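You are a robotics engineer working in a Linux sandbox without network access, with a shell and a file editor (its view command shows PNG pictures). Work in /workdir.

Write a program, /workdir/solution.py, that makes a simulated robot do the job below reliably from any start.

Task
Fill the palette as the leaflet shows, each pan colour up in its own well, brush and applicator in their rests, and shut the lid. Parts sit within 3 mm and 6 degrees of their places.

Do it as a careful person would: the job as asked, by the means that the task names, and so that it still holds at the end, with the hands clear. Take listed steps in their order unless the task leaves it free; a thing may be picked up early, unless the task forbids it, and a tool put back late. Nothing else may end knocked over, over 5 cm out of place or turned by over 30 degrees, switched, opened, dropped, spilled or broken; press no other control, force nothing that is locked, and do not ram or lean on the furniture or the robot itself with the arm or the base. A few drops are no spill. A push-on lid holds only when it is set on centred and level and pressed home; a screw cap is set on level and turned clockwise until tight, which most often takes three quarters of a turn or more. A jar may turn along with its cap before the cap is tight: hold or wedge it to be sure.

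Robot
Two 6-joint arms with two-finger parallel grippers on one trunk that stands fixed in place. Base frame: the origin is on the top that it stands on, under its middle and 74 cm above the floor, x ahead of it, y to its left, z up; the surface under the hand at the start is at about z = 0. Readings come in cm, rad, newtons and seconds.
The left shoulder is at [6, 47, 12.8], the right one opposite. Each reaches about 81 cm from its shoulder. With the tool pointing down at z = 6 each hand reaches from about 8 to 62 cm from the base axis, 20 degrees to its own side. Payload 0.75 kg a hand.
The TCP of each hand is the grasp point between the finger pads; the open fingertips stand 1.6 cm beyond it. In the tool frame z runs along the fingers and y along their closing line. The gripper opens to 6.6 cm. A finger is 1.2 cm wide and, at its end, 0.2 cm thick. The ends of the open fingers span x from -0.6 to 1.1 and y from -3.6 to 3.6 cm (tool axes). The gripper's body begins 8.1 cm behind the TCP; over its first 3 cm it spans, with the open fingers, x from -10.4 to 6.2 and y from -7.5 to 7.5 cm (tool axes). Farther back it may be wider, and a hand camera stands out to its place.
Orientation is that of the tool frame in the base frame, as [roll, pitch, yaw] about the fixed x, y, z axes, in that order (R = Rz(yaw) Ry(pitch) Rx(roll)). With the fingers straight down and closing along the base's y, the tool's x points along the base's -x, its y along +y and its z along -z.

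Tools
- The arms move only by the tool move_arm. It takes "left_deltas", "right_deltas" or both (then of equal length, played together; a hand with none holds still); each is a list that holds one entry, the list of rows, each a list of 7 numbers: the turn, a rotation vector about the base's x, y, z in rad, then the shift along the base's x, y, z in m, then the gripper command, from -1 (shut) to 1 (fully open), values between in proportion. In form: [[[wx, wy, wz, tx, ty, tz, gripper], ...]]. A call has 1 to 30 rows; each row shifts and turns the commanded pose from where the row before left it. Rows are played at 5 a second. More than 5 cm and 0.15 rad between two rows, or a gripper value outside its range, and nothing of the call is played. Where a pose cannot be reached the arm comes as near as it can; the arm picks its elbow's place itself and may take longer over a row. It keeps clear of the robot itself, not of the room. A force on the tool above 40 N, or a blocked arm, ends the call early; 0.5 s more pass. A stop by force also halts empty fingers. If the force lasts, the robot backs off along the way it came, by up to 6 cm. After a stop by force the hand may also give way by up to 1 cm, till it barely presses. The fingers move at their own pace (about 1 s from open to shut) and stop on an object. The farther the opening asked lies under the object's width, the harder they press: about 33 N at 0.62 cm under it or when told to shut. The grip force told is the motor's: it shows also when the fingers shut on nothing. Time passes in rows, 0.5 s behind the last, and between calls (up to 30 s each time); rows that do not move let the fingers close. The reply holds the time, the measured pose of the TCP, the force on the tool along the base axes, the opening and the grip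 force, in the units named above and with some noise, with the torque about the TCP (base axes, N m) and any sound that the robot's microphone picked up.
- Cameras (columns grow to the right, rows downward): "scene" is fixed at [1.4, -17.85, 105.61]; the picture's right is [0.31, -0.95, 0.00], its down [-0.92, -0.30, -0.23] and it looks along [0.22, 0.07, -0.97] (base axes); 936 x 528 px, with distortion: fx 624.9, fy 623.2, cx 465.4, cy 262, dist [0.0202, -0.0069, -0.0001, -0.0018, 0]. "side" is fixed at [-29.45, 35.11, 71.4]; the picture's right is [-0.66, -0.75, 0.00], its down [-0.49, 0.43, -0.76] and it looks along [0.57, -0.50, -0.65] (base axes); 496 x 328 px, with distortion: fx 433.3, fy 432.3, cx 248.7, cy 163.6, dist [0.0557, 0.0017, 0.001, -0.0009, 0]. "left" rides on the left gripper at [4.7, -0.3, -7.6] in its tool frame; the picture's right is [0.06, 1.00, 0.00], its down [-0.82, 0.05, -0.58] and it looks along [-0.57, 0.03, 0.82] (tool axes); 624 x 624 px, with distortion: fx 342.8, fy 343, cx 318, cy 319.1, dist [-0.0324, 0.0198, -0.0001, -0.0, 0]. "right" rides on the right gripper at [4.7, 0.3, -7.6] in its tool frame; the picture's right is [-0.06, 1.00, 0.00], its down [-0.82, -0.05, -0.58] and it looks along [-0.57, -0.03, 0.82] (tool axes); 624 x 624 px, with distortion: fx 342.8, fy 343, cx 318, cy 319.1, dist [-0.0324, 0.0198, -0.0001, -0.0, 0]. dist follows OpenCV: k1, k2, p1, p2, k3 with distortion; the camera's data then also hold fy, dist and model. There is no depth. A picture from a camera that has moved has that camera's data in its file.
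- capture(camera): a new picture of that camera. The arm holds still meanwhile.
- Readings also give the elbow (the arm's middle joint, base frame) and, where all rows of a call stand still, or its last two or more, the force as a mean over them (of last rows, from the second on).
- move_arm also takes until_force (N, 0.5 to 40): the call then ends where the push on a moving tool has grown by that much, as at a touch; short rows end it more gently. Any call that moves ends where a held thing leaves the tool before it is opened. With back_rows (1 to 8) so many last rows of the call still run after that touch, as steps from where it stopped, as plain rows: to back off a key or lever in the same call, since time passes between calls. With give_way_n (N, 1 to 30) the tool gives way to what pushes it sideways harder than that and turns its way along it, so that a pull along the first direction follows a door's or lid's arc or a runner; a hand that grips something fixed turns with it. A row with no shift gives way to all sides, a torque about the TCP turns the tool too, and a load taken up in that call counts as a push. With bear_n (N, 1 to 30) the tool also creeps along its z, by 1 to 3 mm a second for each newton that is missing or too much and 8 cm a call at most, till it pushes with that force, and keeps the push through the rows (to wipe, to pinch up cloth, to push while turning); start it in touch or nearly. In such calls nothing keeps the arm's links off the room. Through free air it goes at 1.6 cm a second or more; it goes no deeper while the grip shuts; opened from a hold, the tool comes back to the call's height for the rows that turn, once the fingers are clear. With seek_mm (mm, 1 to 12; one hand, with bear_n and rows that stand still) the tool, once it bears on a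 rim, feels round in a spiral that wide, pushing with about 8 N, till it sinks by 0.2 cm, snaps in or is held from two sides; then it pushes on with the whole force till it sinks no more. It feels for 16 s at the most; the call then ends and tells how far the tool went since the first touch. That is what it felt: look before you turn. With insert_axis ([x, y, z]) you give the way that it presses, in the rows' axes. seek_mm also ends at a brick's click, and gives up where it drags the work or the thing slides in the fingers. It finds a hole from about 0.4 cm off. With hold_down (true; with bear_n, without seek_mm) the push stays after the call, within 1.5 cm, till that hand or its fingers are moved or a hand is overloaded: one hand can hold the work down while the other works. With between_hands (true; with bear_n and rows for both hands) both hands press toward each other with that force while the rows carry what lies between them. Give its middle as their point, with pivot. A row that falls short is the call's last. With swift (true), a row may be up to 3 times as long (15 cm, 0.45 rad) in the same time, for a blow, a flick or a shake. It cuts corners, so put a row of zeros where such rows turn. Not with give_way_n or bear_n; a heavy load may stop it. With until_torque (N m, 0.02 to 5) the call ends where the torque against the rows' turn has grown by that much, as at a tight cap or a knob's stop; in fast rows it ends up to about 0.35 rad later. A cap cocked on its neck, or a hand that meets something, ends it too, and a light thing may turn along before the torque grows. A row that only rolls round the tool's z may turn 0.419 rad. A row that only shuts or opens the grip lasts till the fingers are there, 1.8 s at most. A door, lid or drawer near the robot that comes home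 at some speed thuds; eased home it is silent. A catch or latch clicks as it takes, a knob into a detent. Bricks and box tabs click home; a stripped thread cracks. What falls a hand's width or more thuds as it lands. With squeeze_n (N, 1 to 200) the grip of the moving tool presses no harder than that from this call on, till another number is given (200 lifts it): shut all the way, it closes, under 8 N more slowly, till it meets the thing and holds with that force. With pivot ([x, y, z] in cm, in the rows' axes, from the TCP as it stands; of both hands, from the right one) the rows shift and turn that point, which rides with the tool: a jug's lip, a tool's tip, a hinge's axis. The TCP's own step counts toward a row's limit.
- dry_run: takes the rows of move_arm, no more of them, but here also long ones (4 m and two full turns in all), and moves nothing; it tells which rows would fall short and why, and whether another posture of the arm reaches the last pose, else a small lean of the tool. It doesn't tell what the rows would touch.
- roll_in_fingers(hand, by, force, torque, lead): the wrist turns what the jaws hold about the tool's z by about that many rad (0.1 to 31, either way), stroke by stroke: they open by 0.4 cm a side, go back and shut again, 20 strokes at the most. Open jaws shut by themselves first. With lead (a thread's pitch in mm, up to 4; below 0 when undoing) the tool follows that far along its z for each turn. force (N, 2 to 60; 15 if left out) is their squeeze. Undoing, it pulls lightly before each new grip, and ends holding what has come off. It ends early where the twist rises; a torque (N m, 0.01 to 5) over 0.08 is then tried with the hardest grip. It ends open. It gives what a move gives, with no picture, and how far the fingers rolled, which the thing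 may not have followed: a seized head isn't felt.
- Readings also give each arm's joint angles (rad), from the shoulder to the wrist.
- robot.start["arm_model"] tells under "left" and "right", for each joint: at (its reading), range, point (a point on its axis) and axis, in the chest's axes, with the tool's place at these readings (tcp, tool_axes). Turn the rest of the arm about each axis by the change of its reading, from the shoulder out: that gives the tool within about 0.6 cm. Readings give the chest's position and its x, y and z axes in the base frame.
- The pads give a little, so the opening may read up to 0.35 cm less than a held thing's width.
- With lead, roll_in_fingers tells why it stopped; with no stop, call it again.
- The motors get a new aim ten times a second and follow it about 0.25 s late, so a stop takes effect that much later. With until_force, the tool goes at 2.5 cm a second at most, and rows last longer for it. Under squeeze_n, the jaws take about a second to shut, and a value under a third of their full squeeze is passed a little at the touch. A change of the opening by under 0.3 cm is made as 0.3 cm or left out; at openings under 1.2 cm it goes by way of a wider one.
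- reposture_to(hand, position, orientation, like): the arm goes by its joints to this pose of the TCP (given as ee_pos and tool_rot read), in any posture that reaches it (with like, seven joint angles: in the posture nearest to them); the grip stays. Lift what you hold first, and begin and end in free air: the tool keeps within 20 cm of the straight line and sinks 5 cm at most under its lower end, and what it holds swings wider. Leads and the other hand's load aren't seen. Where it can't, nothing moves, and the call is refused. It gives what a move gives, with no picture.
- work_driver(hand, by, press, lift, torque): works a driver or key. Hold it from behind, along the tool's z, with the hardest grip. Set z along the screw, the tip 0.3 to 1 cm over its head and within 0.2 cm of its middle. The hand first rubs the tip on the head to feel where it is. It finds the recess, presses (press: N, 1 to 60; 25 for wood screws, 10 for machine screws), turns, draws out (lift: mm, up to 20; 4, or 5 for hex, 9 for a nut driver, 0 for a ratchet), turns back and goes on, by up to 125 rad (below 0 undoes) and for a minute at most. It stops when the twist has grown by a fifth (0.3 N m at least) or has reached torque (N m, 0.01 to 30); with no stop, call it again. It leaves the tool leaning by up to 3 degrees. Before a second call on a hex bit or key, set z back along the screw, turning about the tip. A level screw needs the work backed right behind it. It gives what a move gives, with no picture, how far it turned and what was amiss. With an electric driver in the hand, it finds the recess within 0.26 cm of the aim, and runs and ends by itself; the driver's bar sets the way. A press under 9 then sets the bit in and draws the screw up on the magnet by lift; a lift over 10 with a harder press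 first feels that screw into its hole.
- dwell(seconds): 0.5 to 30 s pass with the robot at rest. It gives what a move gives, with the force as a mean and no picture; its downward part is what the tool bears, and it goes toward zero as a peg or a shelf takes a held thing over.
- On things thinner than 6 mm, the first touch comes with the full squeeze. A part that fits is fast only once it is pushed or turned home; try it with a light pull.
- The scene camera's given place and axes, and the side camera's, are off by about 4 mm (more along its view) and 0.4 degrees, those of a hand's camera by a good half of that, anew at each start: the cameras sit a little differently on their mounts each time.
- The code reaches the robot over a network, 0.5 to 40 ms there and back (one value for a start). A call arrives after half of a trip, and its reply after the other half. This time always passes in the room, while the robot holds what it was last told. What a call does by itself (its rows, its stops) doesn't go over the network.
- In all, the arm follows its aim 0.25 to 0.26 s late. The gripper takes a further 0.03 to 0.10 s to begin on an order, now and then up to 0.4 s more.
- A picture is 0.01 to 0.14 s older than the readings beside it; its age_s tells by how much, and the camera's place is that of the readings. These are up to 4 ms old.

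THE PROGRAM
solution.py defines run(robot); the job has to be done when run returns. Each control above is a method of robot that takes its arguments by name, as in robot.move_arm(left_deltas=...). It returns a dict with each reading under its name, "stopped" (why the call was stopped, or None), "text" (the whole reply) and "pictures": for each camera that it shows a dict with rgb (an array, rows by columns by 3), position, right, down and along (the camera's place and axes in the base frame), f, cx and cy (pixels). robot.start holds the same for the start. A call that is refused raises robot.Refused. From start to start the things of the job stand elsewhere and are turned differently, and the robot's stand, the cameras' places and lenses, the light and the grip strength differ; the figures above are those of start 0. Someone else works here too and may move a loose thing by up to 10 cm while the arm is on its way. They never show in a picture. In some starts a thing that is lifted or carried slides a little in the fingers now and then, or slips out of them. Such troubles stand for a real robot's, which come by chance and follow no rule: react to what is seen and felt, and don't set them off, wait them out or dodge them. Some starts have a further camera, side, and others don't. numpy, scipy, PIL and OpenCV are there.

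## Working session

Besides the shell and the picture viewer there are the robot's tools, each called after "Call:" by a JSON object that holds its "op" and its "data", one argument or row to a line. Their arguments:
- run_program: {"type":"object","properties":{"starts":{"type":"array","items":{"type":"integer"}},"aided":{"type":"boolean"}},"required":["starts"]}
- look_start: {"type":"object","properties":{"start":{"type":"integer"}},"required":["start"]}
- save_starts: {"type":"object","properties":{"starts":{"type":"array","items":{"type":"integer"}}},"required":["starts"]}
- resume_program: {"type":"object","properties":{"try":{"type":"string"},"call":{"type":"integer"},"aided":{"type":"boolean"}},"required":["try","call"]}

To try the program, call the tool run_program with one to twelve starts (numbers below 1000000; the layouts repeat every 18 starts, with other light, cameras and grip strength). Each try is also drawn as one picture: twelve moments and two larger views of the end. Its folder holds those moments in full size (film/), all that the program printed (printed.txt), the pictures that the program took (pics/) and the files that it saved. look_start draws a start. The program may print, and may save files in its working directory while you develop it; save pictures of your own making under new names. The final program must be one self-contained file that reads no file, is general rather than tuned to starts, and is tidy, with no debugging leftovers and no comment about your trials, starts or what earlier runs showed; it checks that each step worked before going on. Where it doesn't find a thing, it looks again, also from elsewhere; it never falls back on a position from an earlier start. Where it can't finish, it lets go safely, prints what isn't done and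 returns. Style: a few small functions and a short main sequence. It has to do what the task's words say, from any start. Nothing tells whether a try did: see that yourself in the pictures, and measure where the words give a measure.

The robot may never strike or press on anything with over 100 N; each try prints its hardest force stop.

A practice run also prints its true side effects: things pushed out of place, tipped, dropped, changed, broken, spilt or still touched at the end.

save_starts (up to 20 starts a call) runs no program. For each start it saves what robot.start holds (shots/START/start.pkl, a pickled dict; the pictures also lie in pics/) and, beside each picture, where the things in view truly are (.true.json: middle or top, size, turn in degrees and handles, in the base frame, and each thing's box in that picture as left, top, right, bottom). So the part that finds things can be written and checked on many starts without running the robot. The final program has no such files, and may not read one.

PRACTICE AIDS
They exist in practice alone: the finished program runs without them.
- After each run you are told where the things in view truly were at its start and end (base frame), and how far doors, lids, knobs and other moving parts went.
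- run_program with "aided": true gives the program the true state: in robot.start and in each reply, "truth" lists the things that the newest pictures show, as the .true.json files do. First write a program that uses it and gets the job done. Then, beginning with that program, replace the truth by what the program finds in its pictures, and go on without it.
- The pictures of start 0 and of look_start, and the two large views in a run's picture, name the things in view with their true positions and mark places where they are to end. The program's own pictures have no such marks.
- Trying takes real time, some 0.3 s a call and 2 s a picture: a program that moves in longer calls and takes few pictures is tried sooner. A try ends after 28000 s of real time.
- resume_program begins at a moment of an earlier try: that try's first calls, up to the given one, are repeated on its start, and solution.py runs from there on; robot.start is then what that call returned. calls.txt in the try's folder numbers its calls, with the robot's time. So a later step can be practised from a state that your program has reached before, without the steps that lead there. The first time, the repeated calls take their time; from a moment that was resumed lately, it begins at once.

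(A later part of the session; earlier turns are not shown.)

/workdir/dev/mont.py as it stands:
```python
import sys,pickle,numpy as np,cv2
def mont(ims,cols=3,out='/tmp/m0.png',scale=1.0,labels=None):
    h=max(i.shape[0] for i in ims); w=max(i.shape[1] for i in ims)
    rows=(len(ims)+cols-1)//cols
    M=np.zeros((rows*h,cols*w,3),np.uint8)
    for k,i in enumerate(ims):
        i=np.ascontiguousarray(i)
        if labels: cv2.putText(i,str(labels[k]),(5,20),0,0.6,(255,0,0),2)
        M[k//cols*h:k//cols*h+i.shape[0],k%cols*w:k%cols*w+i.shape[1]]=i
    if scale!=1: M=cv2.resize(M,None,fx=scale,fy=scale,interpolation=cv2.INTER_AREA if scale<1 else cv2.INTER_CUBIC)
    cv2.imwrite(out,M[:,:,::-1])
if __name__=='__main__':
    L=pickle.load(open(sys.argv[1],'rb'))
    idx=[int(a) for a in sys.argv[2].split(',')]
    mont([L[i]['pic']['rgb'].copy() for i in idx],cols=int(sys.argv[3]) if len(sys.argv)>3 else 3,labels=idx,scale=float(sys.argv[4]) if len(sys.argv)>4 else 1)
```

View /tmp/m0.png

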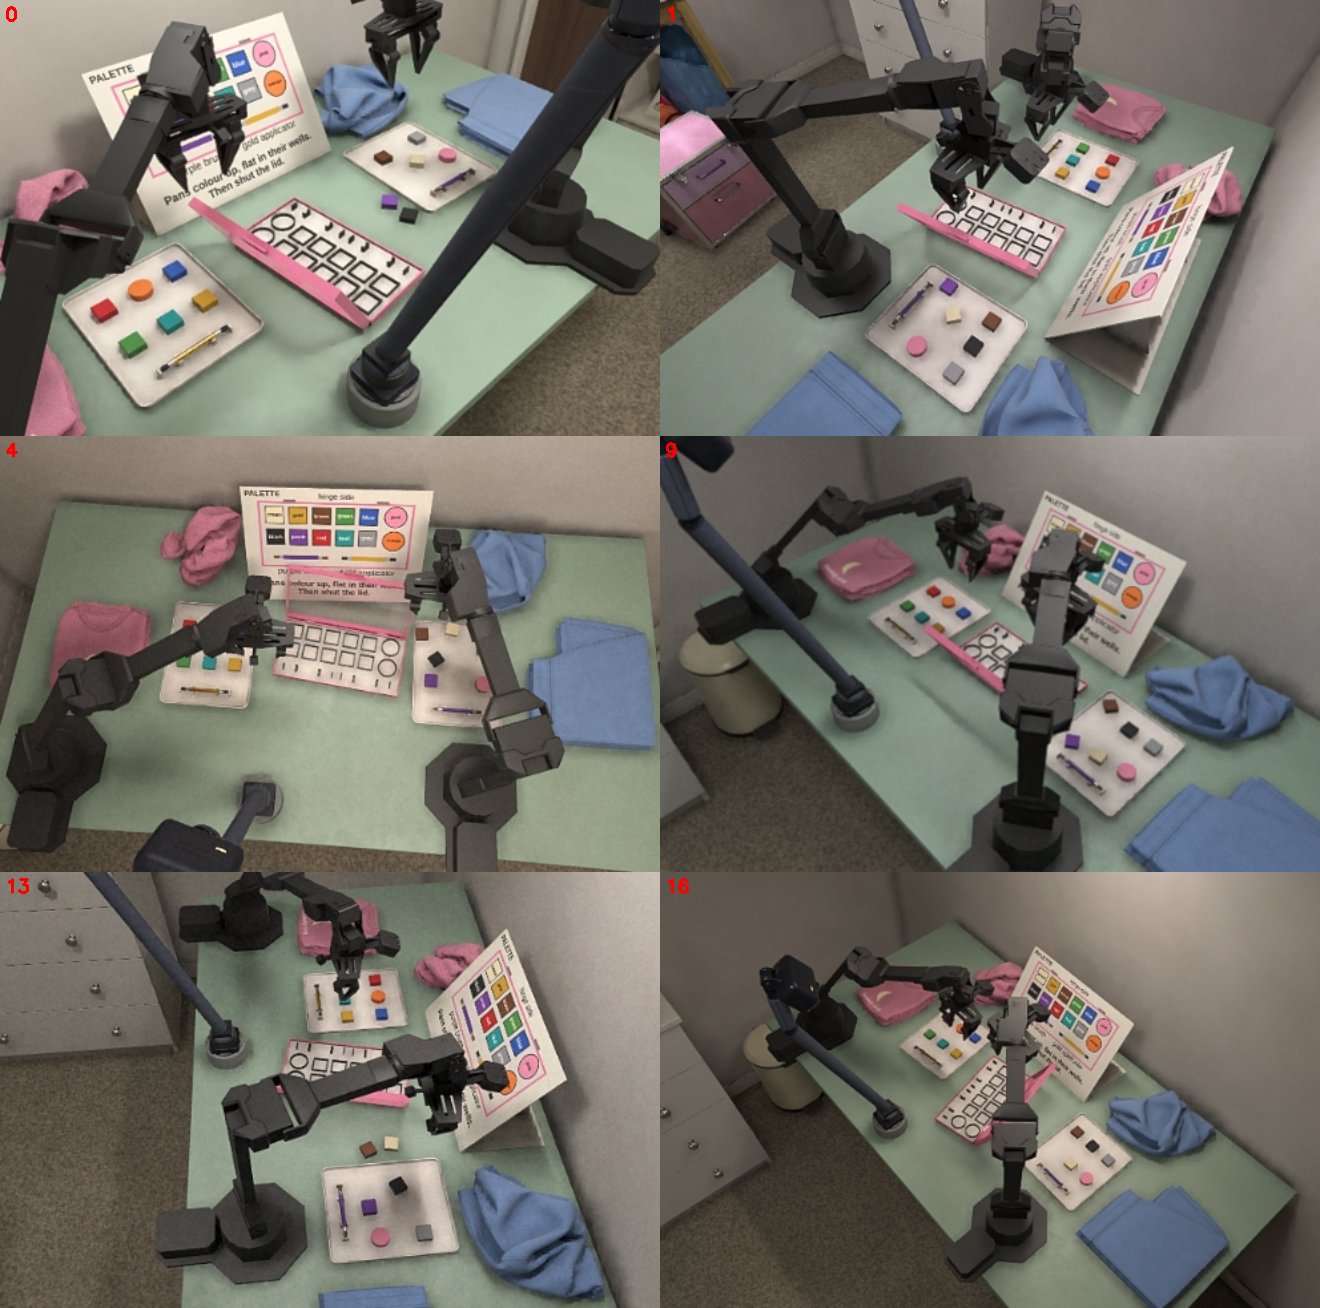

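View /tmp/m1.png

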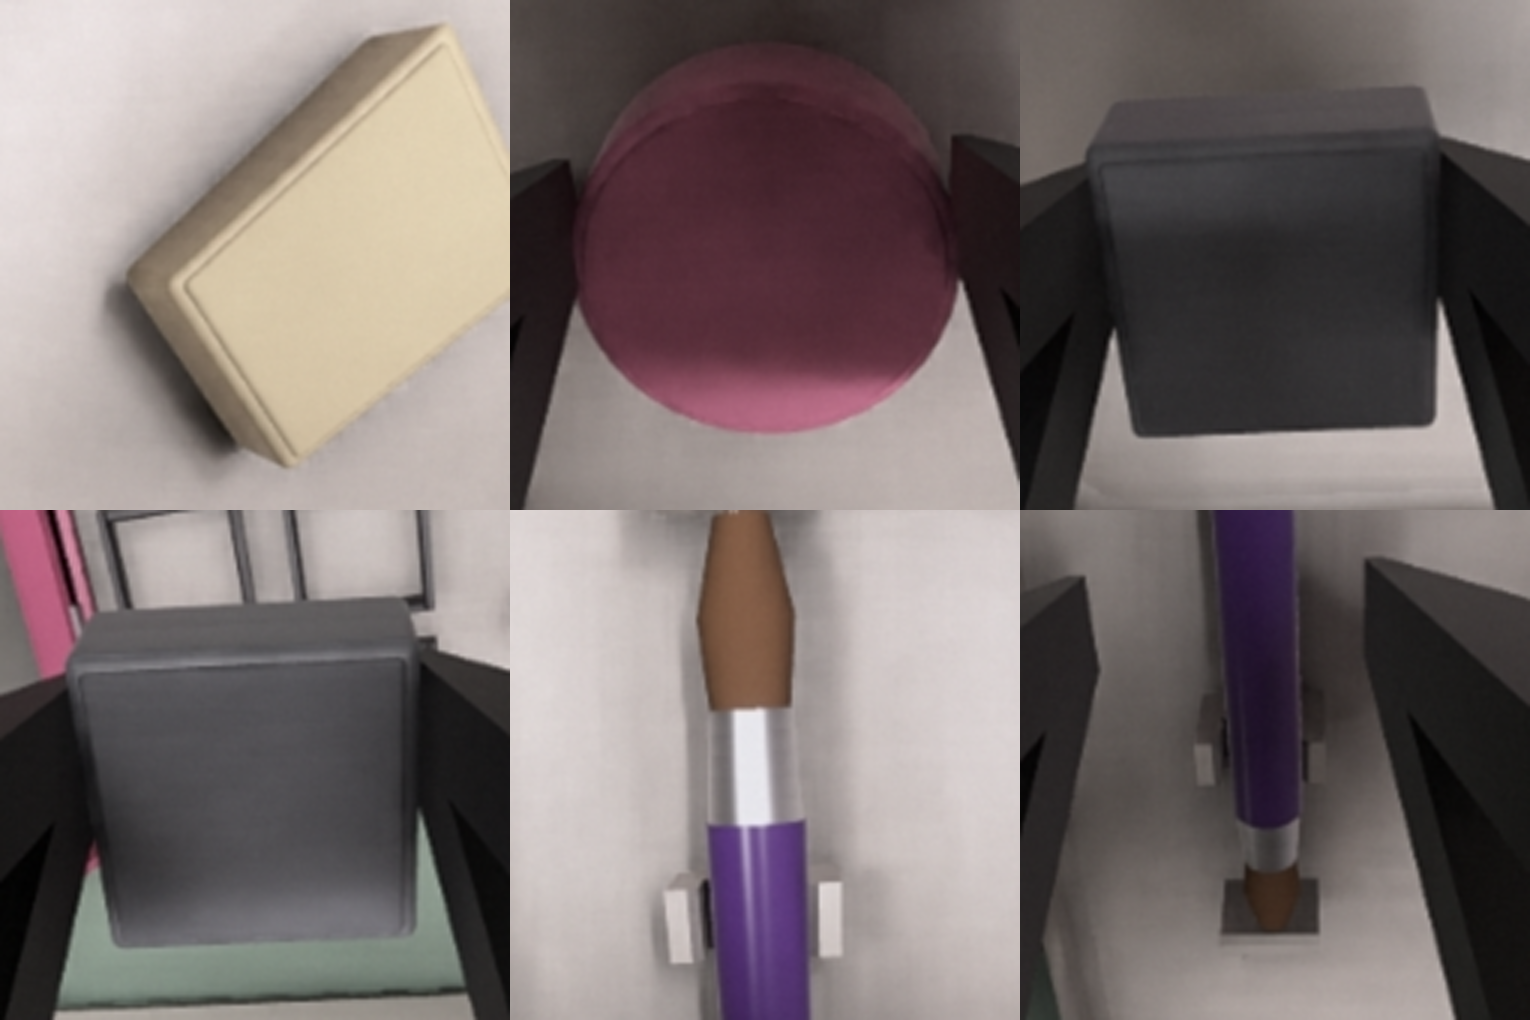

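```bash
mkdir -p /workdir/src && cd /workdir/src && cat > a_geom.py <<'E'
"""Fills the make-up palette as its leaflet shows and shuts the lid.

Lengths are in cm, angles in rad, poses are 4 x 4 matrices in the robot's base frame.
"""
import cv2
import numpy as np
from numpy.linalg import inv, norm
from scipy.ndimage import map_coordinates
from scipy.optimize import least_squares, linear_sum_assignment
from scipy.spatial.transform import Rotation

X, Y, Z = range(3)
DEG = np.pi / 180


class Setback(Exception):
    """A step did not work as planned; the robot looks again and tries anew."""


# ---------------------------------------------------------------- geometry

def shift(x, y, z):
    offset = np.stack(np.broadcast_arrays(x, y, z), -1)
    pose = np.tile(np.eye(4), offset.shape[:-1] + (1, 1))
    pose[..., :3, 3] = offset
    return pose


def turn(axis, angle):
    pose = np.tile(np.eye(4), np.shape(angle) + (1, 1))
    i, j = (axis + 1) % 3, (axis + 2) % 3
    pose[..., i, i] = pose[..., j, j] = np.cos(angle)
    pose[..., j, i] = np.sin(angle)
    pose[..., i, j] = -np.sin(angle)
    return pose


def pose_of(step):
    """The pose that a step (x, y, z, rotation vector) leads to."""
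    pose = shift(*step[:3])
    pose[:3, :3] = cv2.Rodrigues(np.array(step[3:], float))[0]
    return pose


def step_of(pose):
    return np.concatenate([pose[..., :3, 3], Rotation.from_matrix(pose[..., :3, :3]).as_rotvec()], -1)


def apply(pose, points):
    return points @ np.swapaxes(pose[..., :3, :3], -1, -2) + pose[..., None, :3, 3]


def yaw_of(pose):
    return np.arctan2(pose[1, 0], pose[0, 0])


def grid(*axes):
    return np.stack(np.meshgrid(*axes, indexing='ij'), -1).reshape(-1, len(axes))


def box(xs, ys, zs):
    return grid(xs, ys, zs).astype(float)


E
cat > b_arm.py <<'E'
# ---------------------------------------------------------------- arms

UPPER_ARM, FOREARM, HAND, FULL_GAP = 30.58, 30.0, 19.98, 6.6
LOWEST = np.array([-2.2, -1.2, 0.33, -2.0, 0.3, -2.9])
HIGHEST = np.array([2.2, 1.38, 2.6, 2.0, 2.1, 2.9])
FRICTION = np.array([6.5, 11, 8.5, 3.5, 5, 15]) * 1e-3


class Arm:
    """One arm, steered by its true joint angles: the readings plus calibrated offsets."""

    def __init__(self, robot, side):
        self.robot, self.side = robot, side
        self.base = shift(6, 47 if side == 'left' else -47, 12.8)
        self.offset = np.zeros(6)
        self.lag = np.array([-FRICTION, FRICTION])
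        self.way = np.ones(6, int)
        self.opening = FULL_GAP
        self.command = None
        self.note(robot.start)
        self.mount = inv(self.read) @ camera_pose(robot.start['pictures'][side])

    def links(self, q):
        """Frames of the upper arm, the forearm and the tool."""
        q = np.moveaxis(q, -1, 0)
        upper = self.base @ turn(Z, q[0]) @ turn(Y, q[1])
        fore = upper @ shift(0, 0, UPPER_ARM) @ turn(Y, q[2])
        wrist = fore @ shift(0, 0, FOREARM) @ turn(Z, q[3]) @ turn(Y, q[4]) @ turn(Z, q[5])
        return upper, fore, wrist @ shift(0, 0, HAND)

    def tool(self, q=None):
        return self.links(self.q if q is None else q)[2]

    def joints(self, tool):
        x, y, z = np.moveaxis((inv(self.base) @ tool @ shift(0, 0, -HAND))[..., :3, 3], -1, 0)
        cosine = (x * x + y * y + z * z - UPPER_ARM ** 2 - FOREARM ** 2) / (2 * UPPER_ARM * FOREARM)
        bend = np.arccos(np.clip(cosine, -1, 1))
        waist = np.arctan2(y, x)
        lean = np.arctan2(np.hypot(x, y), z) - np.arctan2(FOREARM * np.sin(bend), UPPER_ARM + FOREARM * np.cos(bend))
        wrist = turn(Y, -lean - bend) @ turn(Z, -waist) @ tool
        return np.stack([waist, lean, bend, np.arctan2(wrist[..., 1, 2], wrist[..., 0, 2]),
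                         np.arccos(np.clip(wrist[..., 2, 2], -1, 1)),
                         np.arctan2(wrist[..., 2, 1], -wrist[..., 2, 0])], -1)

    @property
    def q(self):
        return self.joints(self.read) + self.offset

    def note(self, reply):
        self.reply = reply
        self.read = shift(*reply[self.side + '_ee_pos'])
        self.read[:3, :3] = Rotation.from_euler('xyz', reply[self.side + '_tool_rot']).as_matrix()
        self.gap = reply[self.side + '_finger_gap']

    def sag(self, q):
        """How far the command must lead each joint to bear the arm's weight."""
        fore, hand = np.sin(q[..., 1] + q[..., 2]), np.sin(q[..., 1] + q[..., 2] + q[..., 4])
        elbow = -0.0115 * fore - 0.004 * hand
        return np.stack([0 * fore, -0.015 * np.sin(q[..., 1]) + elbow, elbow, 0 * fore, 0.005 + 0 * fore, 0 * fore], -1)

    def play(self, rows, **options):
        """Plays rows of (shift, rotation vector); a call that ends early leaves the command unknown."""
        rows = [[*row[3:], *(row[:3] / 100), 2 * self.opening / FULL_GAP - 1] for row in np.array(rows, float)]
        for first in range(0, len(rows), 30):
            self.note(self.robot.move_arm(**{self.side + '_deltas': [rows[first:first + 30]]}, **options))
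            if self.reply['stopped'] or 'out of reach' in self.reply['text']:
                self.command = None
                raise Setback(f"the {self.side} arm stopped: {self.reply['stopped'] or 'out of reach'}")

    def grip(self, opening, **options):
        self.opening = min(opening, FULL_GAP)
        self.play(np.zeros((1, 6)), **options)

    def regain(self):
        """Backs off into free air and makes the command known again."""
        inward = self.base[:3, 3] - self.read[:3, 3]
        inward *= [1, 1, 0] / norm(inward) * (6 if self.q[2] < 0.6 else 0)
        self.play([[0, 0, 0.5, 0, 0, 0]] * 2 + [[*(inward / 3 + [0, 0, 1]), 0, 0, 0]] * 3)
        goal = self.read
        self.note(self.robot.reposture_to(hand=self.side, position=list(goal[:3, 3]),
                                          orientation=list(Rotation.from_matrix(goal[:3, :3]).as_euler('xyz')),
                                          like=self.reply[self.side + '_joint angles']))
        self.command = self.joints(goal)

    def follow(self, path, pace=1.0, **options):
        """Moves through joint waypoints, leading each joint by its sag and friction."""
        start = self.q
        path = np.array([start, *path])
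        moves = np.abs(np.diff(path, axis=0)) > 2e-4 * np.array([1, 1, 1, 3, 3, 10])
        ways, commands = self.way.copy(), [self.command]
        for before, q, moving in zip(path, path[1:], moves):
            ways[moving] = (q > before)[moving]
            commands.append(np.where(moving, q - self.offset + self.sag(q) + self.lag[ways, range(6)], commands[-1]))
        self.play(self.rows(np.array(commands), pace), **options)
        self.command, self.way = commands[-1], ways
        self.lag[ways, range(6)] += 0.6 * moves[-1] * np.clip(path[-1] - self.q, -0.02, 0.02)

    def rows(self, commands, pace):
        """Rows that lead through the commands, easing in and out."""
        def between(poses):
            spins = Rotation.from_matrix(poses[1:, :3, :3] @ np.swapaxes(poses[:-1, :3, :3], 1, 2)).as_rotvec()
            return np.hstack([np.diff(poses[:, :3, 3], axis=0), spins])
        dense = densify(commands, 0.02)
        steps = between(self.tool(dense))
        length = np.r_[0, np.cumsum(np.maximum(norm(steps[:, :3], axis=1) / 4.5, norm(steps[:, 3:], axis=1) / 0.135))]
        length /= pace
        count = int(length[-1]) + (3 if length[-1] > 1 else 1)
        eased = np.cumsum(np.r_[0, [min(k + 1, count - k, 3) for k in range(count)]])
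        marks = eased / eased[-1] * length[-1]
        return between(self.tool(np.stack([np.interp(marks, length, joint) for joint in dense.T], -1)))


def densify(path, step):
    legs = [np.linspace(a, b, 2 + int(np.abs(b - a).max() / step))[1:] for a, b in zip(path, path[1:])]
    return np.vstack([path[:1], *legs])


def camera_pose(picture):
    pose = shift(*picture['position'])
    axes = np.array([picture['right'], picture['down'], picture['along']]).T
    pose[:3, :3] = Rotation.from_matrix(axes).as_matrix()
    return pose


E
cat a_geom.py b_arm.py > /tmp/core.py; cd /tmp; cat > t.py <<'E'
from core import *
import pickle
np.set_printoptions(precision=3,suppress=True,linewidth=200)
class R: pass
for i in range(18):
    r=R(); r.start=pickle.load(open(f'/workdir/shots/{i}/start.pkl','rb'))
    for s in ('left','right'):
        a=Arm(r,s); q=a.q; j=np.array(r.start[s+'_joint angles'])
        print(i,s[0],a.read[:3,3],q,j[[0,1,3,4,5,6]], np.abs(a.tool()-a.read).max().round(3))
E
python t.py
```

```text
0 l [35.08  3.4  20.9 ] [-0.982  0.93   0.308 -0.001  1.927 -0.975] [0.983 0.738 0.497 0.002 1.932 0.976] 0.0
0 r [ 31.6  -34.6   25.76] [ 0.452 -0.036  1.527 -0.001  1.668  0.45 ] [ 0.452 -0.232  1.724  0.     1.667  0.449] 0.0
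1 l [28.74 -0.9  20.93] [-1.128  1.022  0.132  0.001  2.012 -1.121] [1.127 0.826 0.33  0.002 2.011 1.119] 0.0
1 r [ 32.54 -33.41  30.48] [0.472 0.033 1.299 0.001 1.827 0.471] [ 0.473 -0.164  1.496  0.     1.827  0.471] 0.0
2 l [28.11  6.57 26.54] [-1.07   0.626  0.642 -0.001  1.897 -1.065] [1.07  0.429 0.84  0.002 1.897 1.063] 0.0
2 r [ 34.53 -23.42  21.22] [ 0.691  0.245  1.369 -0.     1.547  0.685] [0.691 0.049 1.564 0.    1.548 0.684] 0.0
3 l [28.72 -0.06 20.93] [-1.121  0.918  0.329 -0.     1.919 -1.112] [1.121 0.721 0.531 0.002 1.916 1.112] 0.0
3 r [ 31.63 -27.43  30.35] [ 0.653  0.114  1.216 -0.002  1.83   0.649] [ 0.653 -0.082  1.414  0.     1.831  0.648] 0.0
4 l [28.73  1.06 20.82] [-1.111  0.837  0.48   0.     1.849 -1.105] [1.112 0.641 0.677 0.    1.848 1.103] 0.0
4 r [ 38.67 -34.02  26.29] [ 0.38   0.19   1.266 -0.003  1.707  0.375] [ 0.379 -0.007  1.464 -0.002  1.707  0.374] 0.0
5 l [28.72  0.88 20.96] [-1.113  0.848  0.455 -0.001  1.861 -1.104] [1.114 0.651 0.654 0.002 1.859 1.105] 0.0
5 r [ 38.62 -39.01  27.95] [0.24  0.143 1.265 0.001 1.753 0.24 ] [ 0.239 -0.052  1.461  0.     1.754  0.239] 0.0
6 l [28.7   0.74 20.94] [-1.114  0.855  0.445 -0.002  1.864 -1.106] [1.114 0.66  0.639 0.002 1.866 1.105] 0.0
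6 r [ 30.8  -28.34  33.58] [ 0.646  0.106  1.112 -0.001  1.941  0.64 ] [ 0.646 -0.091  1.309  0.     1.941  0.641] 0.0
7 l [28.76 -0.83 20.89] [-1.127  1.001  0.175  0.     1.989 -1.118] [1.126 0.805 0.37  0.002 1.99  1.117] 0.0
7 r [ 35.86 -39.1   25.14] [ 0.259  0.043  1.469 -0.001  1.648  0.257] [ 0.258 -0.154  1.665 -0.002  1.648  0.255] 0.0
8 l [28.72  0.55 20.98] [-1.116  0.869  0.418 -0.     1.877 -1.107] [1.115 0.674 0.614 0.    1.876 1.107] 0.0
8 r [ 40.42 -38.07  25.56] [ 0.254  0.2    1.278 -0.001  1.683  0.253] [ 0.255  0.003  1.475 -0.002  1.682  0.251] 0.0
9 l [35.1   2.88 20.96] [-0.987  0.99   0.193 -0.001  1.983 -0.98 ] [0.988 0.791 0.394 0.002 1.981 0.979] 0.0
9 r [ 29.89 -29.25  26.81] [0.638 0.011 1.446 0.001 1.704 0.635] [ 0.639 -0.185  1.642  0.     1.703  0.635] 0.0
10 l [35.05  3.27 20.84] [-0.984  0.939  0.293 -0.001  1.933 -0.978] [0.984 0.744 0.49  0.002 1.932 0.977] 0.0
10 r [ 34.69 -37.05  32.  ] [0.333 0.067 1.211 0.001 1.884 0.332] [ 0.332 -0.131  1.408  0.002  1.883  0.332] 0.0
11 l [33.85  9.82 21.07] [-0.928  0.591  0.885 -0.001  1.688 -0.922] [0.929 0.394 1.084 0.    1.688 0.922] 0.0
11 r [ 29.31 -19.72  25.9 ] [ 0.864  0.212  1.253 -0.     1.696  0.857] [0.864 0.016 1.449 0.    1.696 0.857] 0.0
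12 l [28.7   1.83 20.88] [-1.105  0.79   0.561 -0.001  1.813 -1.098] [1.105 0.593 0.757 0.002 1.813 1.098] 0.0
12 r [ 30.05 -29.12  27.75] [0.638 0.02  1.405 0.001 1.733 0.635] [ 0.639 -0.176  1.6    0.002  1.735  0.635] 0.0
13 l [28.7   0.58 20.99] [-1.116  0.87   0.415 -0.001  1.881 -1.105] [1.115 0.672 0.616 0.002 1.876 1.105] 0.0
13 r [ 42.06 -35.57  21.22] [ 0.307  0.273  1.333 -0.001  1.556  0.306] [0.307 0.077 1.531 0.    1.555 0.305] 0.0
14 l [28.68  1.01 20.92] [-1.112  0.839  0.474 -0.001  1.853 -1.104] [1.112 0.646 0.667 0.002 1.855 1.103] 0.0
14 r [ 38.83 -41.27  25.11] [ 0.174  0.123  1.383 -0.003  1.653  0.174] [ 0.173 -0.072  1.578 -0.002  1.655  0.171] 0.0
15 l [39.48 46.97 20.25] [-0.002  0.131  1.536  0.001  1.493 -0.005] [ 0.002 -0.065  1.733 -0.002  1.492  0.003] 0.0
15 r [ 28.67 -30.56  33.18] [ 0.628  0.002  1.237 -0.001  1.923  0.626] [ 0.628 -0.195  1.435  0.     1.922  0.625] 0.0
16 l [28.7   0.79 20.93] [-1.114  0.855  0.445 -0.001  1.867 -1.105] [1.114 0.656 0.646 0.002 1.864 1.105] 0.0
16 r [ 27.39 -22.51  32.26] [ 0.854  0.142  1.118 -0.001  1.901  0.85 ] [ 0.853 -0.054  1.316 -0.002  1.901  0.85 ] 0.0
17 l [39.47 47.16 22.68] [ 0.005  0.126  1.46  -0.     1.574  0.006] [-0.005 -0.068  1.655  0.     1.576 -0.005] 0.0
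17 r [ 28.25 -34.97  23.38] [ 0.495 -0.144  1.705  0.001  1.596  0.493] [ 0.494 -0.34   1.901  0.002  1.597  0.492] 0.0
```

```bash
cd /workdir/src && cat > /tmp/survey.py <<'E'
import pickle, time
DOWN = turn(Y, np.pi)
def run(robot):
    log = []; moves = []
    arms = {s: Arm(robot, s) for s in ('left', 'right')}
    t0 = time.time()
    def snap(cam, tag):
        r = robot.capture(camera=cam)
        log.append(dict(cam=cam, tag=tag, pic=dict(r['pictures'][cam]), truth=r.get('truth'), read={s: a.read for s, a in arms.items()}, gap={s: a.gap for s, a in arms.items()}))
        return r
    def go(a, T):
        q = a.joints(T)
        if (q < LOWEST).any() or (q > HIGHEST).any():
            print('skip', q.round(2)); return False
        q0 = a.q
        a.follow([q]); moves.append((a.side, q0, q, a.command, a.q, a.way.copy()))
        return True
    L, R = arms['left'], arms['right']
    for a in arms.values(): a.regain()
    go(L, shift(28, 50, 28) @ DOWN); go(R, shift(24, -64, 28) @ turn(Z, -.7) @ DOWN)
    r = snap('scene', 'parked')
    if 'side' in robot.start['pictures']: snap('side', 'parked')
    pal = [t for t in r['truth'] if t['name'].endswith('palette')][0]
    c = np.array(pal['centre'])
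    go(R, shift(33, -15, 33) @ turn(Y, -55 * DEG) @ DOWN); snap('right', 'leaflet')
    for yaw, tilt, dx in ((20, 0, 0), (80, 15, 5), (-30, 0, -5)):
        if go(R, shift(c[0] + dx, c[1], 0) @ turn(Z, yaw * DEG) @ turn(Y, -tilt * DEG) @ shift(-3, 0, 22) @ DOWN): snap('right', 'palette')
    go(R, shift(28, -42, 22) @ DOWN); snap('right', 'tray')
    go(R, shift(24, -64, 28) @ turn(Z, -.7) @ DOWN)
    go(L, shift(28, 15, 22) @ DOWN); snap('left', 'tray')
    for yaw, tilt, dx in ((-70, 40, 0), (-60, 45, 4)):
        if go(L, shift(c[0] + dx, c[1] + 6, 0) @ turn(Z, yaw * DEG) @ turn(Y, -tilt * DEG) @ shift(0, 0, 30) @ DOWN): snap('left', 'palette')
    print('sim', L.reply['time_s'], 'real', round(time.time() - t0))
    pickle.dump((log, moves, {s: a.mount for s, a in arms.items()}), open('log.pkl', 'wb'))
E
cat a_geom.py b_arm.py /tmp/survey.py > ../solution.py
```

```text
(no output)
```

Call:
{"op": "run_program", "data": {
  "starts": [18,19,20],
  "aided": true
}}

```text
start 18: the program ran to its end; ended at 37 s after 25 calls; force stops 0; side effects: none; picture: runs/006_start18/film.png
truly, at the start (base frame, cm): cream colour palette middle [25.5, -12.2, 1.2], turned 8.0 degrees; square colour pan middle [34.3, -44.6, 1.1], turned 129.0 degrees; square colour pan middle [30.2, 9.7, 1.1], turned -88.0 degrees; square colour pan middle [39.9, -40.2, 1.1], turned -5.0 degrees; square colour pan middle [29.8, 22.1, 1.1], turned -88.0 degrees; square colour pan middle [39.2, 10.0, 1.1], turned -88.0 degrees; square colour pan middle [23.5, -30.6, 0.7], turned 30.0 degrees; square colour pan middle [28.8, -30.8, 0.7], turned -47.0 degrees; square colour pan middle [38.8, 22.4, 1.1], turned -88.0 degrees; square colour pan middle [30.0, 15.9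, 1.1], turned -88.0 degrees; square colour pan middle [40.5, -51.3, 1.1], turned -91.0 degrees; round blusher pan middle [31.5, -51.1, 1.1], turned -91.0 degrees; round blusher pan middle [39.0, 16.2, 1.1], turned -88.0 degrees; lip brush middle [24.6, -44.7, 1.4], turned -91.0 degrees; sponge applicator middle [23.0, 15.7, 1.4], turned -88.0 degrees; palette lid middle [23.8, 0.0, 7.7], turned to 118.7 degrees (shut 0.0, open 120.0)
truly, at the end (base frame, cm): cream colour palette middle [25.5, -12.2, 1.2], turned 8.0 degrees; square colour pan middle [34.3, -44.6, 1.1], turned 129.0 degrees; square colour pan middle [30.2, 9.7, 1.1], turned -88.0 degrees; square colour pan middle [39.9, -40.2, 1.1], turned -5.0 degrees; square colour pan middle [29.8, 22.1, 1.1], turned -88.0 degrees; square colour pan middle [39.2, 10.0, 1.1], turned -88.0 degrees; square colour pan middle [23.5, -30.6, 0.7], turned 30.0 degrees; square colour pan middle [28.8, -30.8, 0.7], turned -47.0 degrees; square colour pan middle [38.8, 22.4, 1.1], turned -88.0 degrees; square colour pan middle [30.0, 15.9, 1.1], turned -88.0 degrees; square colour pan middle [40.5, -51.3, 1.1], turned -91.0 degrees; round blusher pan middle [31.5, -51.1, 1.1], turned -91.0 degrees; round blusher pan middle [39.0, 16.2, 1.1], turned -88.0 degrees; lip brush middle [24.6, -44.7, 1.4], turned -91.0 degrees; sponge applicator middle [23.0, 15.7, 1.4], turned -88.0 degrees; palette lid middle [23.8, 0.0, 7.7], turned to 118.7 degrees (shut 0.0, open 120.0)
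truly, parts that move: palette lid turns from 0 (shut) to 120 (open) degrees: 118.7 at the start, 118.7 to 118.7 on the way, 118.7 at the end
sim 36.9 real 48

start 19: the program ran to its end; ended at 33 s after 25 calls; force stops 0; side effects: none; picture: runs/006_start19/film.png
truly, at the start (base frame, cm): cream colour palette middle [26.4, -16.6, 1.2], turned -175.0 degrees; square colour pan middle [32.7, -41.6, 1.1], turned -45.0 degrees; square colour pan middle [30.9, 8.4, 1.1], turned -90.0 degrees; square colour pan middle [40.0, -38.3, 1.1], turned -90.0 degrees; square colour pan middle [30.8, 20.8, 1.1], turned -90.0 degrees; square colour pan middle [39.9, 8.5, 1.1], turned -90.0 degrees; square colour pan middle [40.0, -44.5, 1.1], turned -90.0 degrees; square colour pan middle [27.8, -36.9, 1.1], turned -90.0 degrees; square colour pan middle [39.8, 20.9, 1.1], turned -90.0 degrees; square colour pan middle [30.8, 14.6, 1.1], turned -90.0 degrees; square colour pan middle [40.0, -50.7, 1.1], turned -90.0 degrees; round blusher pan middle [31.0, -50.7, 1.1], turned -90.0 degrees; round blusher pan middle [39.8, 14.7, 1.1], turned -90.0 degrees; lip brush middle [24.1, -44.5, 1.4], turned -90.0 degrees; sponge applicator middle [23.9, 14.5, 1.4], turned -90.0 degrees; palette lid middle [27.4, -28.9, 7.7], turned to 118.7 degrees (shut 0.0, open 120.0)
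truly, at the end (base frame, cm): cream colour palette middle [26.4, -16.6, 1.2], turned -175.0 degrees; square colour pan middle [32.7, -41.6, 1.1], turned -45.0 degrees; square colour pan middle [30.9, 8.4, 1.1], turned -90.0 degrees; square colour pan middle [40.0, -38.3, 1.1], turned -90.0 degrees; square colour pan middle [30.8, 20.8, 1.1], turned -90.0 degrees; square colour pan middle [39.9, 8.5, 1.1], turned -90.0 degrees; square colour pan middle [40.0, -44.5, 1.1], turned -90.0 degrees; square colour pan middle [27.8, -36.9, 1.1], turned -90.0 degrees; square colour pan middle [39.8, 20.9, 1.1], turned -90.0 degrees; square colour pan middle [30.8, 14.6, 1.1], turned -90.0 degrees; square colour pan middle [40.0, -50.7, 1.1], turned -90.0 degrees; round blusher pan middle [31.0, -50.7, 1.1], turned -90.0 degrees; round blusher pan middle [39.8, 14.7, 1.1], turned -90.0 degrees; lip brush middle [24.1, -44.5, 1.4], turned -90.0 degrees; sponge applicator middle [23.9, 14.5, 1.4], turned -90.0 degrees; left pan tray middle [33.3, 14.6, 0.9], turned -90.0 degrees
truly, parts that move: palette lid turns from 0 (shut) to 120 (open) degrees: 118.7 at the start, 118.7 to 118.7 on the way, 118.7 at the end
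sim 32.9 real 44

start 20: the program ran to its end; ended at 36 s after 25 calls; force stops 0; side effects: none; picture: runs/006_start20/film.png
truly, at the start (base frame, cm): cream colour palette middle [23.2, -8.6, 1.2], turned -161.0 degrees; square colour pan middle [32.1, -39.7, 1.1], turned -13.0 degrees; square colour pan middle [29.6, 15.1, 1.1], turned -94.0 degrees; square colour pan middle [42.1, -33.5, 1.1], turned 131.0 degrees; square colour pan middle [30.5, 27.5, 1.1], turned -94.0 degrees; square colour pan middle [38.6, 14.5, 1.1], turned -94.0 degrees; square colour pan middle [39.2, -38.8, 1.1], turned -90.0 degrees; square colour pan middle [31.3, -32.7, 1.1], turned 46.0 degrees; square colour pan middle [39.5, 26.8, 1.1], turned -94.0 degrees; square colour pan middle [30.1, 21.3, 1.1], turned -94.0 degrees; square colour pan middle [39.2, -45.0, 1.1], turned -90.0 degrees; round blusher pan middle [30.2, -45.0, 1.1], turned -90.0 degrees; round blusher pan middle [39.1, 20.6, 1.1], turned -94.0 degrees; lip brush middle [23.3, -38.8, 1.4], turned -90.0 degrees; sponge applicator middle [23.2, 21.9, 1.4], turned -94.0 degrees; palette lid middle [27.3, -20.2, 7.7], turned to 118.7 degrees (shut 0.0, open 120.0)
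truly, at the end (base frame, cm): cream colour palette middle [23.2, -8.6, 1.2], turned -161.0 degrees; square colour pan middle [32.1, -39.7, 1.1], turned -13.0 degrees; square colour pan middle [29.6, 15.1, 1.1], turned -94.0 degrees; square colour pan middle [42.1, -33.5, 1.1], turned 131.0 degrees; square colour pan middle [30.5, 27.5, 1.1], turned -94.0 degrees; square colour pan middle [38.6, 14.5, 1.1], turned -94.0 degrees; square colour pan middle [39.2, -38.8, 1.1], turned -90.0 degrees; square colour pan middle [31.3, -32.7, 1.1], turned 46.0 degrees; square colour pan middle [39.5, 26.8, 1.1], turned -94.0 degrees; square colour pan middle [30.1, 21.3, 1.1], turned -94.0 degrees; square colour pan middle [39.2, -45.0, 1.1], turned -90.0 degrees; round blusher pan middle [30.2, -45.0, 1.1], turned -90.0 degrees; round blusher pan middle [39.1, 20.6, 1.1], turned -94.0 degrees; lip brush middle [23.3, -38.8, 1.4], turned -90.0 degrees; sponge applicator middle [23.2, 21.9, 1.4], turned -94.0 degrees; left pan tray middle [32.6, 21.1, 0.9], turned -94.0 degrees
truly, parts that move: palette lid turns from 0 (shut) to 120 (open) degrees: 118.7 at the start, 118.7 to 118.7 on the way, 118.7 at the end
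sim 36.5 real 48
```

```bash
ls /workdir/runs
```

```text
002_start15
003_start1
004_start1
005_start1
006_start18
006_start19
006_start20
```

```bash
cd /workdir/dev; cat > m2.py <<'E'
import sys,pickle
from mont import *
L=pickle.load(open(sys.argv[1],'rb'))[0]
idx=[int(a) for a in sys.argv[2].split(',')] if sys.argv[2]!='all' else range(len(L))
sc=float(sys.argv[4]) if len(sys.argv)>4 else 1
ims=[L[i]['pic']['rgb'].copy() for i in idx]
ims=[cv2.resize(i,(624,int(624*i.shape[0]/i.shape[1])),interpolation=cv2.INTER_AREA) if i.shape[1]>624 and len(ims)>1 else i for i in ims]
mont(ims,cols=int(sys.argv[3]),labels=[f"{i} {L[i]['tag']}" for i in idx],scale=sc)
E
python m2.py ../runs/006_start18/log.pkl all 4 0.7; cat ../runs/006_start18/calls.txt | head -30
```

```text
1 1.6 s move_arm
2 2.4 s reposture_to
3 3.9 s move_arm
4 4.7 s reposture_to
5 8.1 s move_arm
6 11.2 s move_arm
7 11.3 s capture
8 11.3 s capture
9 15.1 s move_arm
10 15.1 s capture
11 17.7 s move_arm
12 17.7 s capture
13 20.5 s move_arm
14 20.5 s capture
15 24.5 s move_arm
16 24.5 s capture
17 27.1 s move_arm
18 27.1 s capture
19 29.3 s move_arm
20 32.0 s move_arm
21 32.1 s capture
22 35.2 s move_arm
23 35.3 s capture
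24 36.9 s move_arm
25 36.9 s capture
```

View /tmp/m0.png

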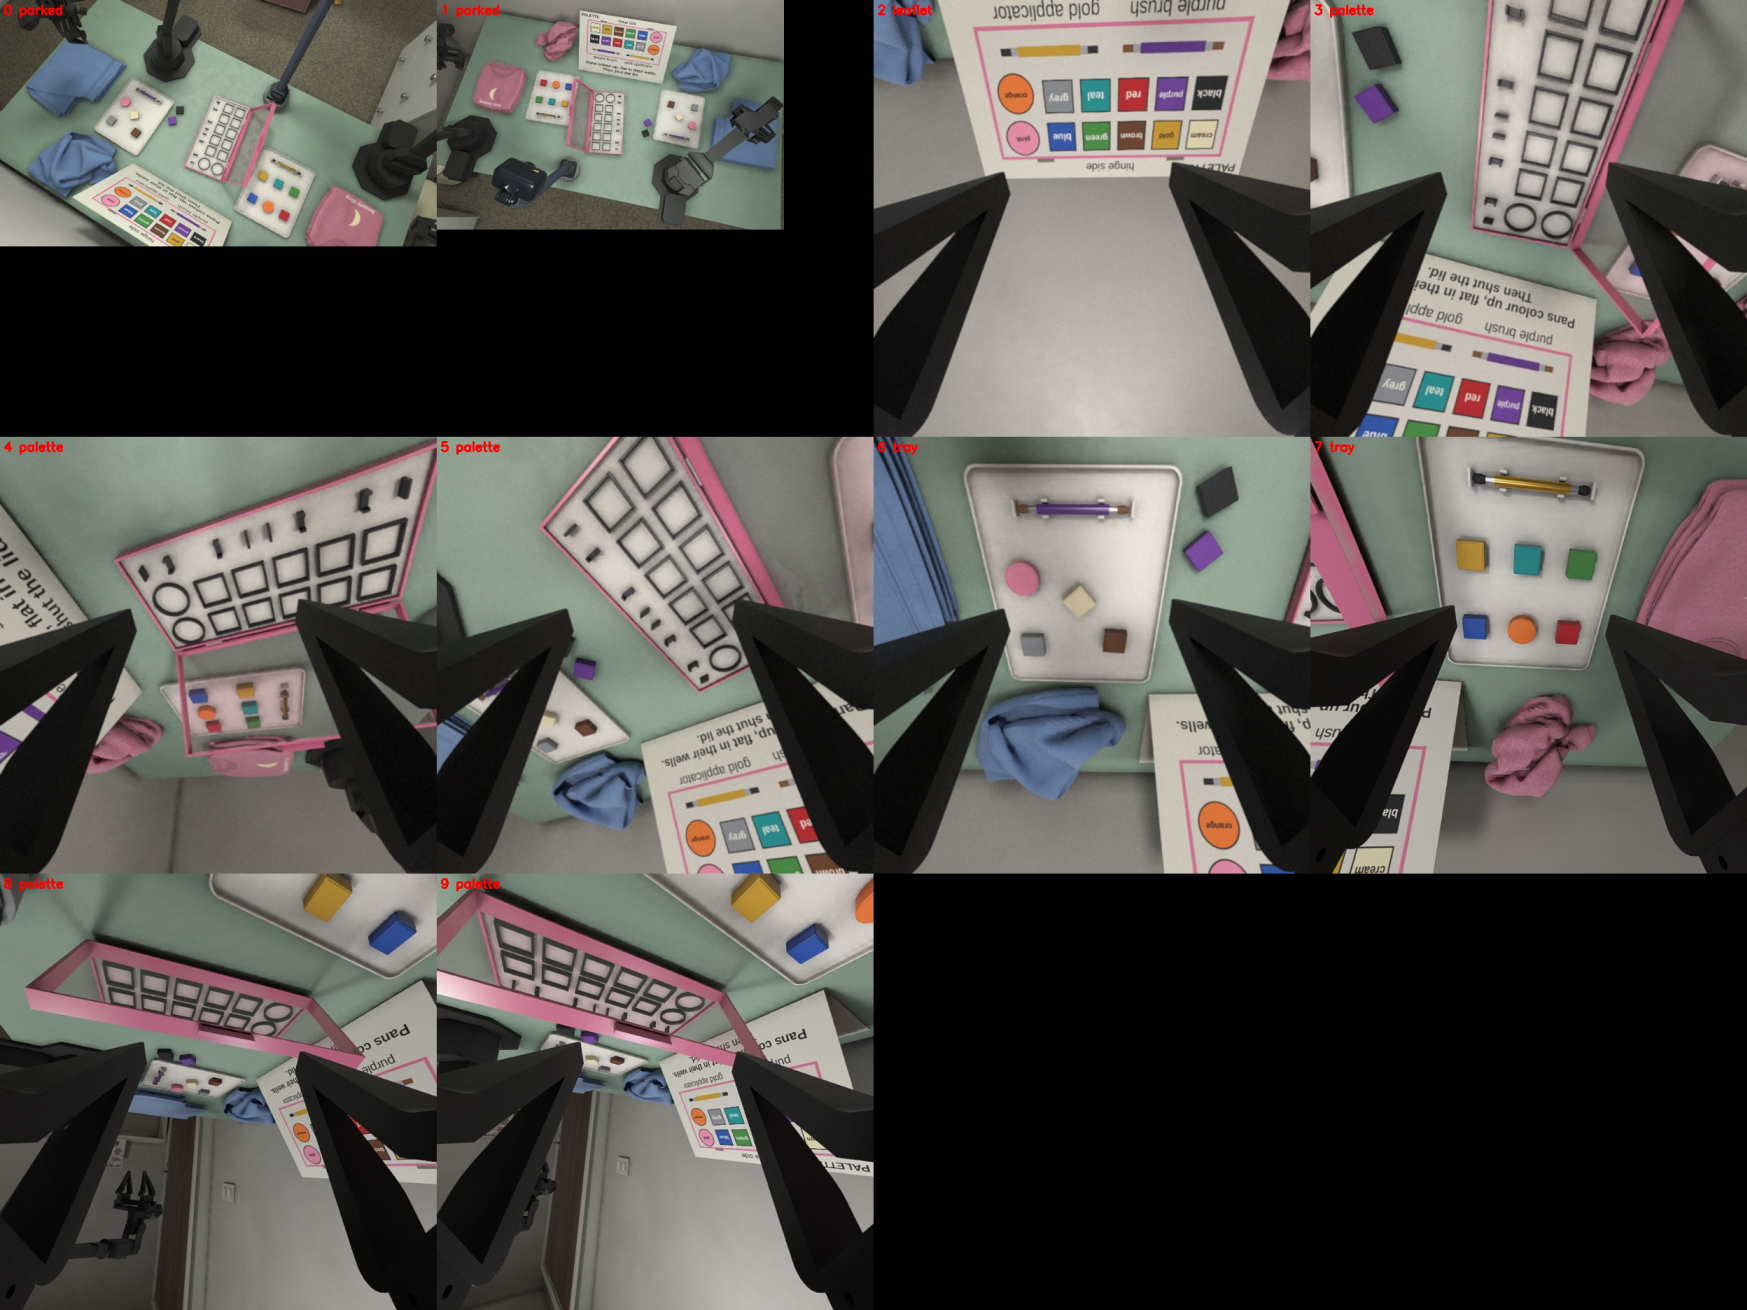

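```bash
cd /workdir/src && python - <<'E'
s=open('/tmp/survey.py').read()
a=s.index("    go(R, shift(28, -42, 22)"); b=s.index("    print('sim'")
s=s[:a]+'''    P = np.array([t['centre'] for t in r['truth'] if 'pan' in t['name'] and 'tray' not in t['name']])
    cr = P[P[:, 1] < -20].mean(0); cl = P[P[:, 1] > 0].mean(0)
    go(R, shift(cr[0] - 5, cr[1], 22) @ DOWN); snap('right', 'tray')
    go(R, shift(cr[0], cr[1] - 3, 22) @ turn(Z, 70 * DEG) @ DOWN); snap('right', 'tray')
    go(R, shift(24, -64, 28) @ turn(Z, -.7) @ DOWN)
    for dx, dy, yaw in ((-6, 0, 0), (-2, 7, -50), (3, 5, -100)):
        if go(L, shift(cl[0] + dx, cl[1] + dy, 22) @ turn(Z, yaw * DEG) @ DOWN): snap('left', 'tray')
'''+s[b:]
open('/tmp/survey.py','w').write(s)
E
cat a_geom.py b_arm.py /tmp/survey.py > ../solution.py
```

```text
(no output)
```

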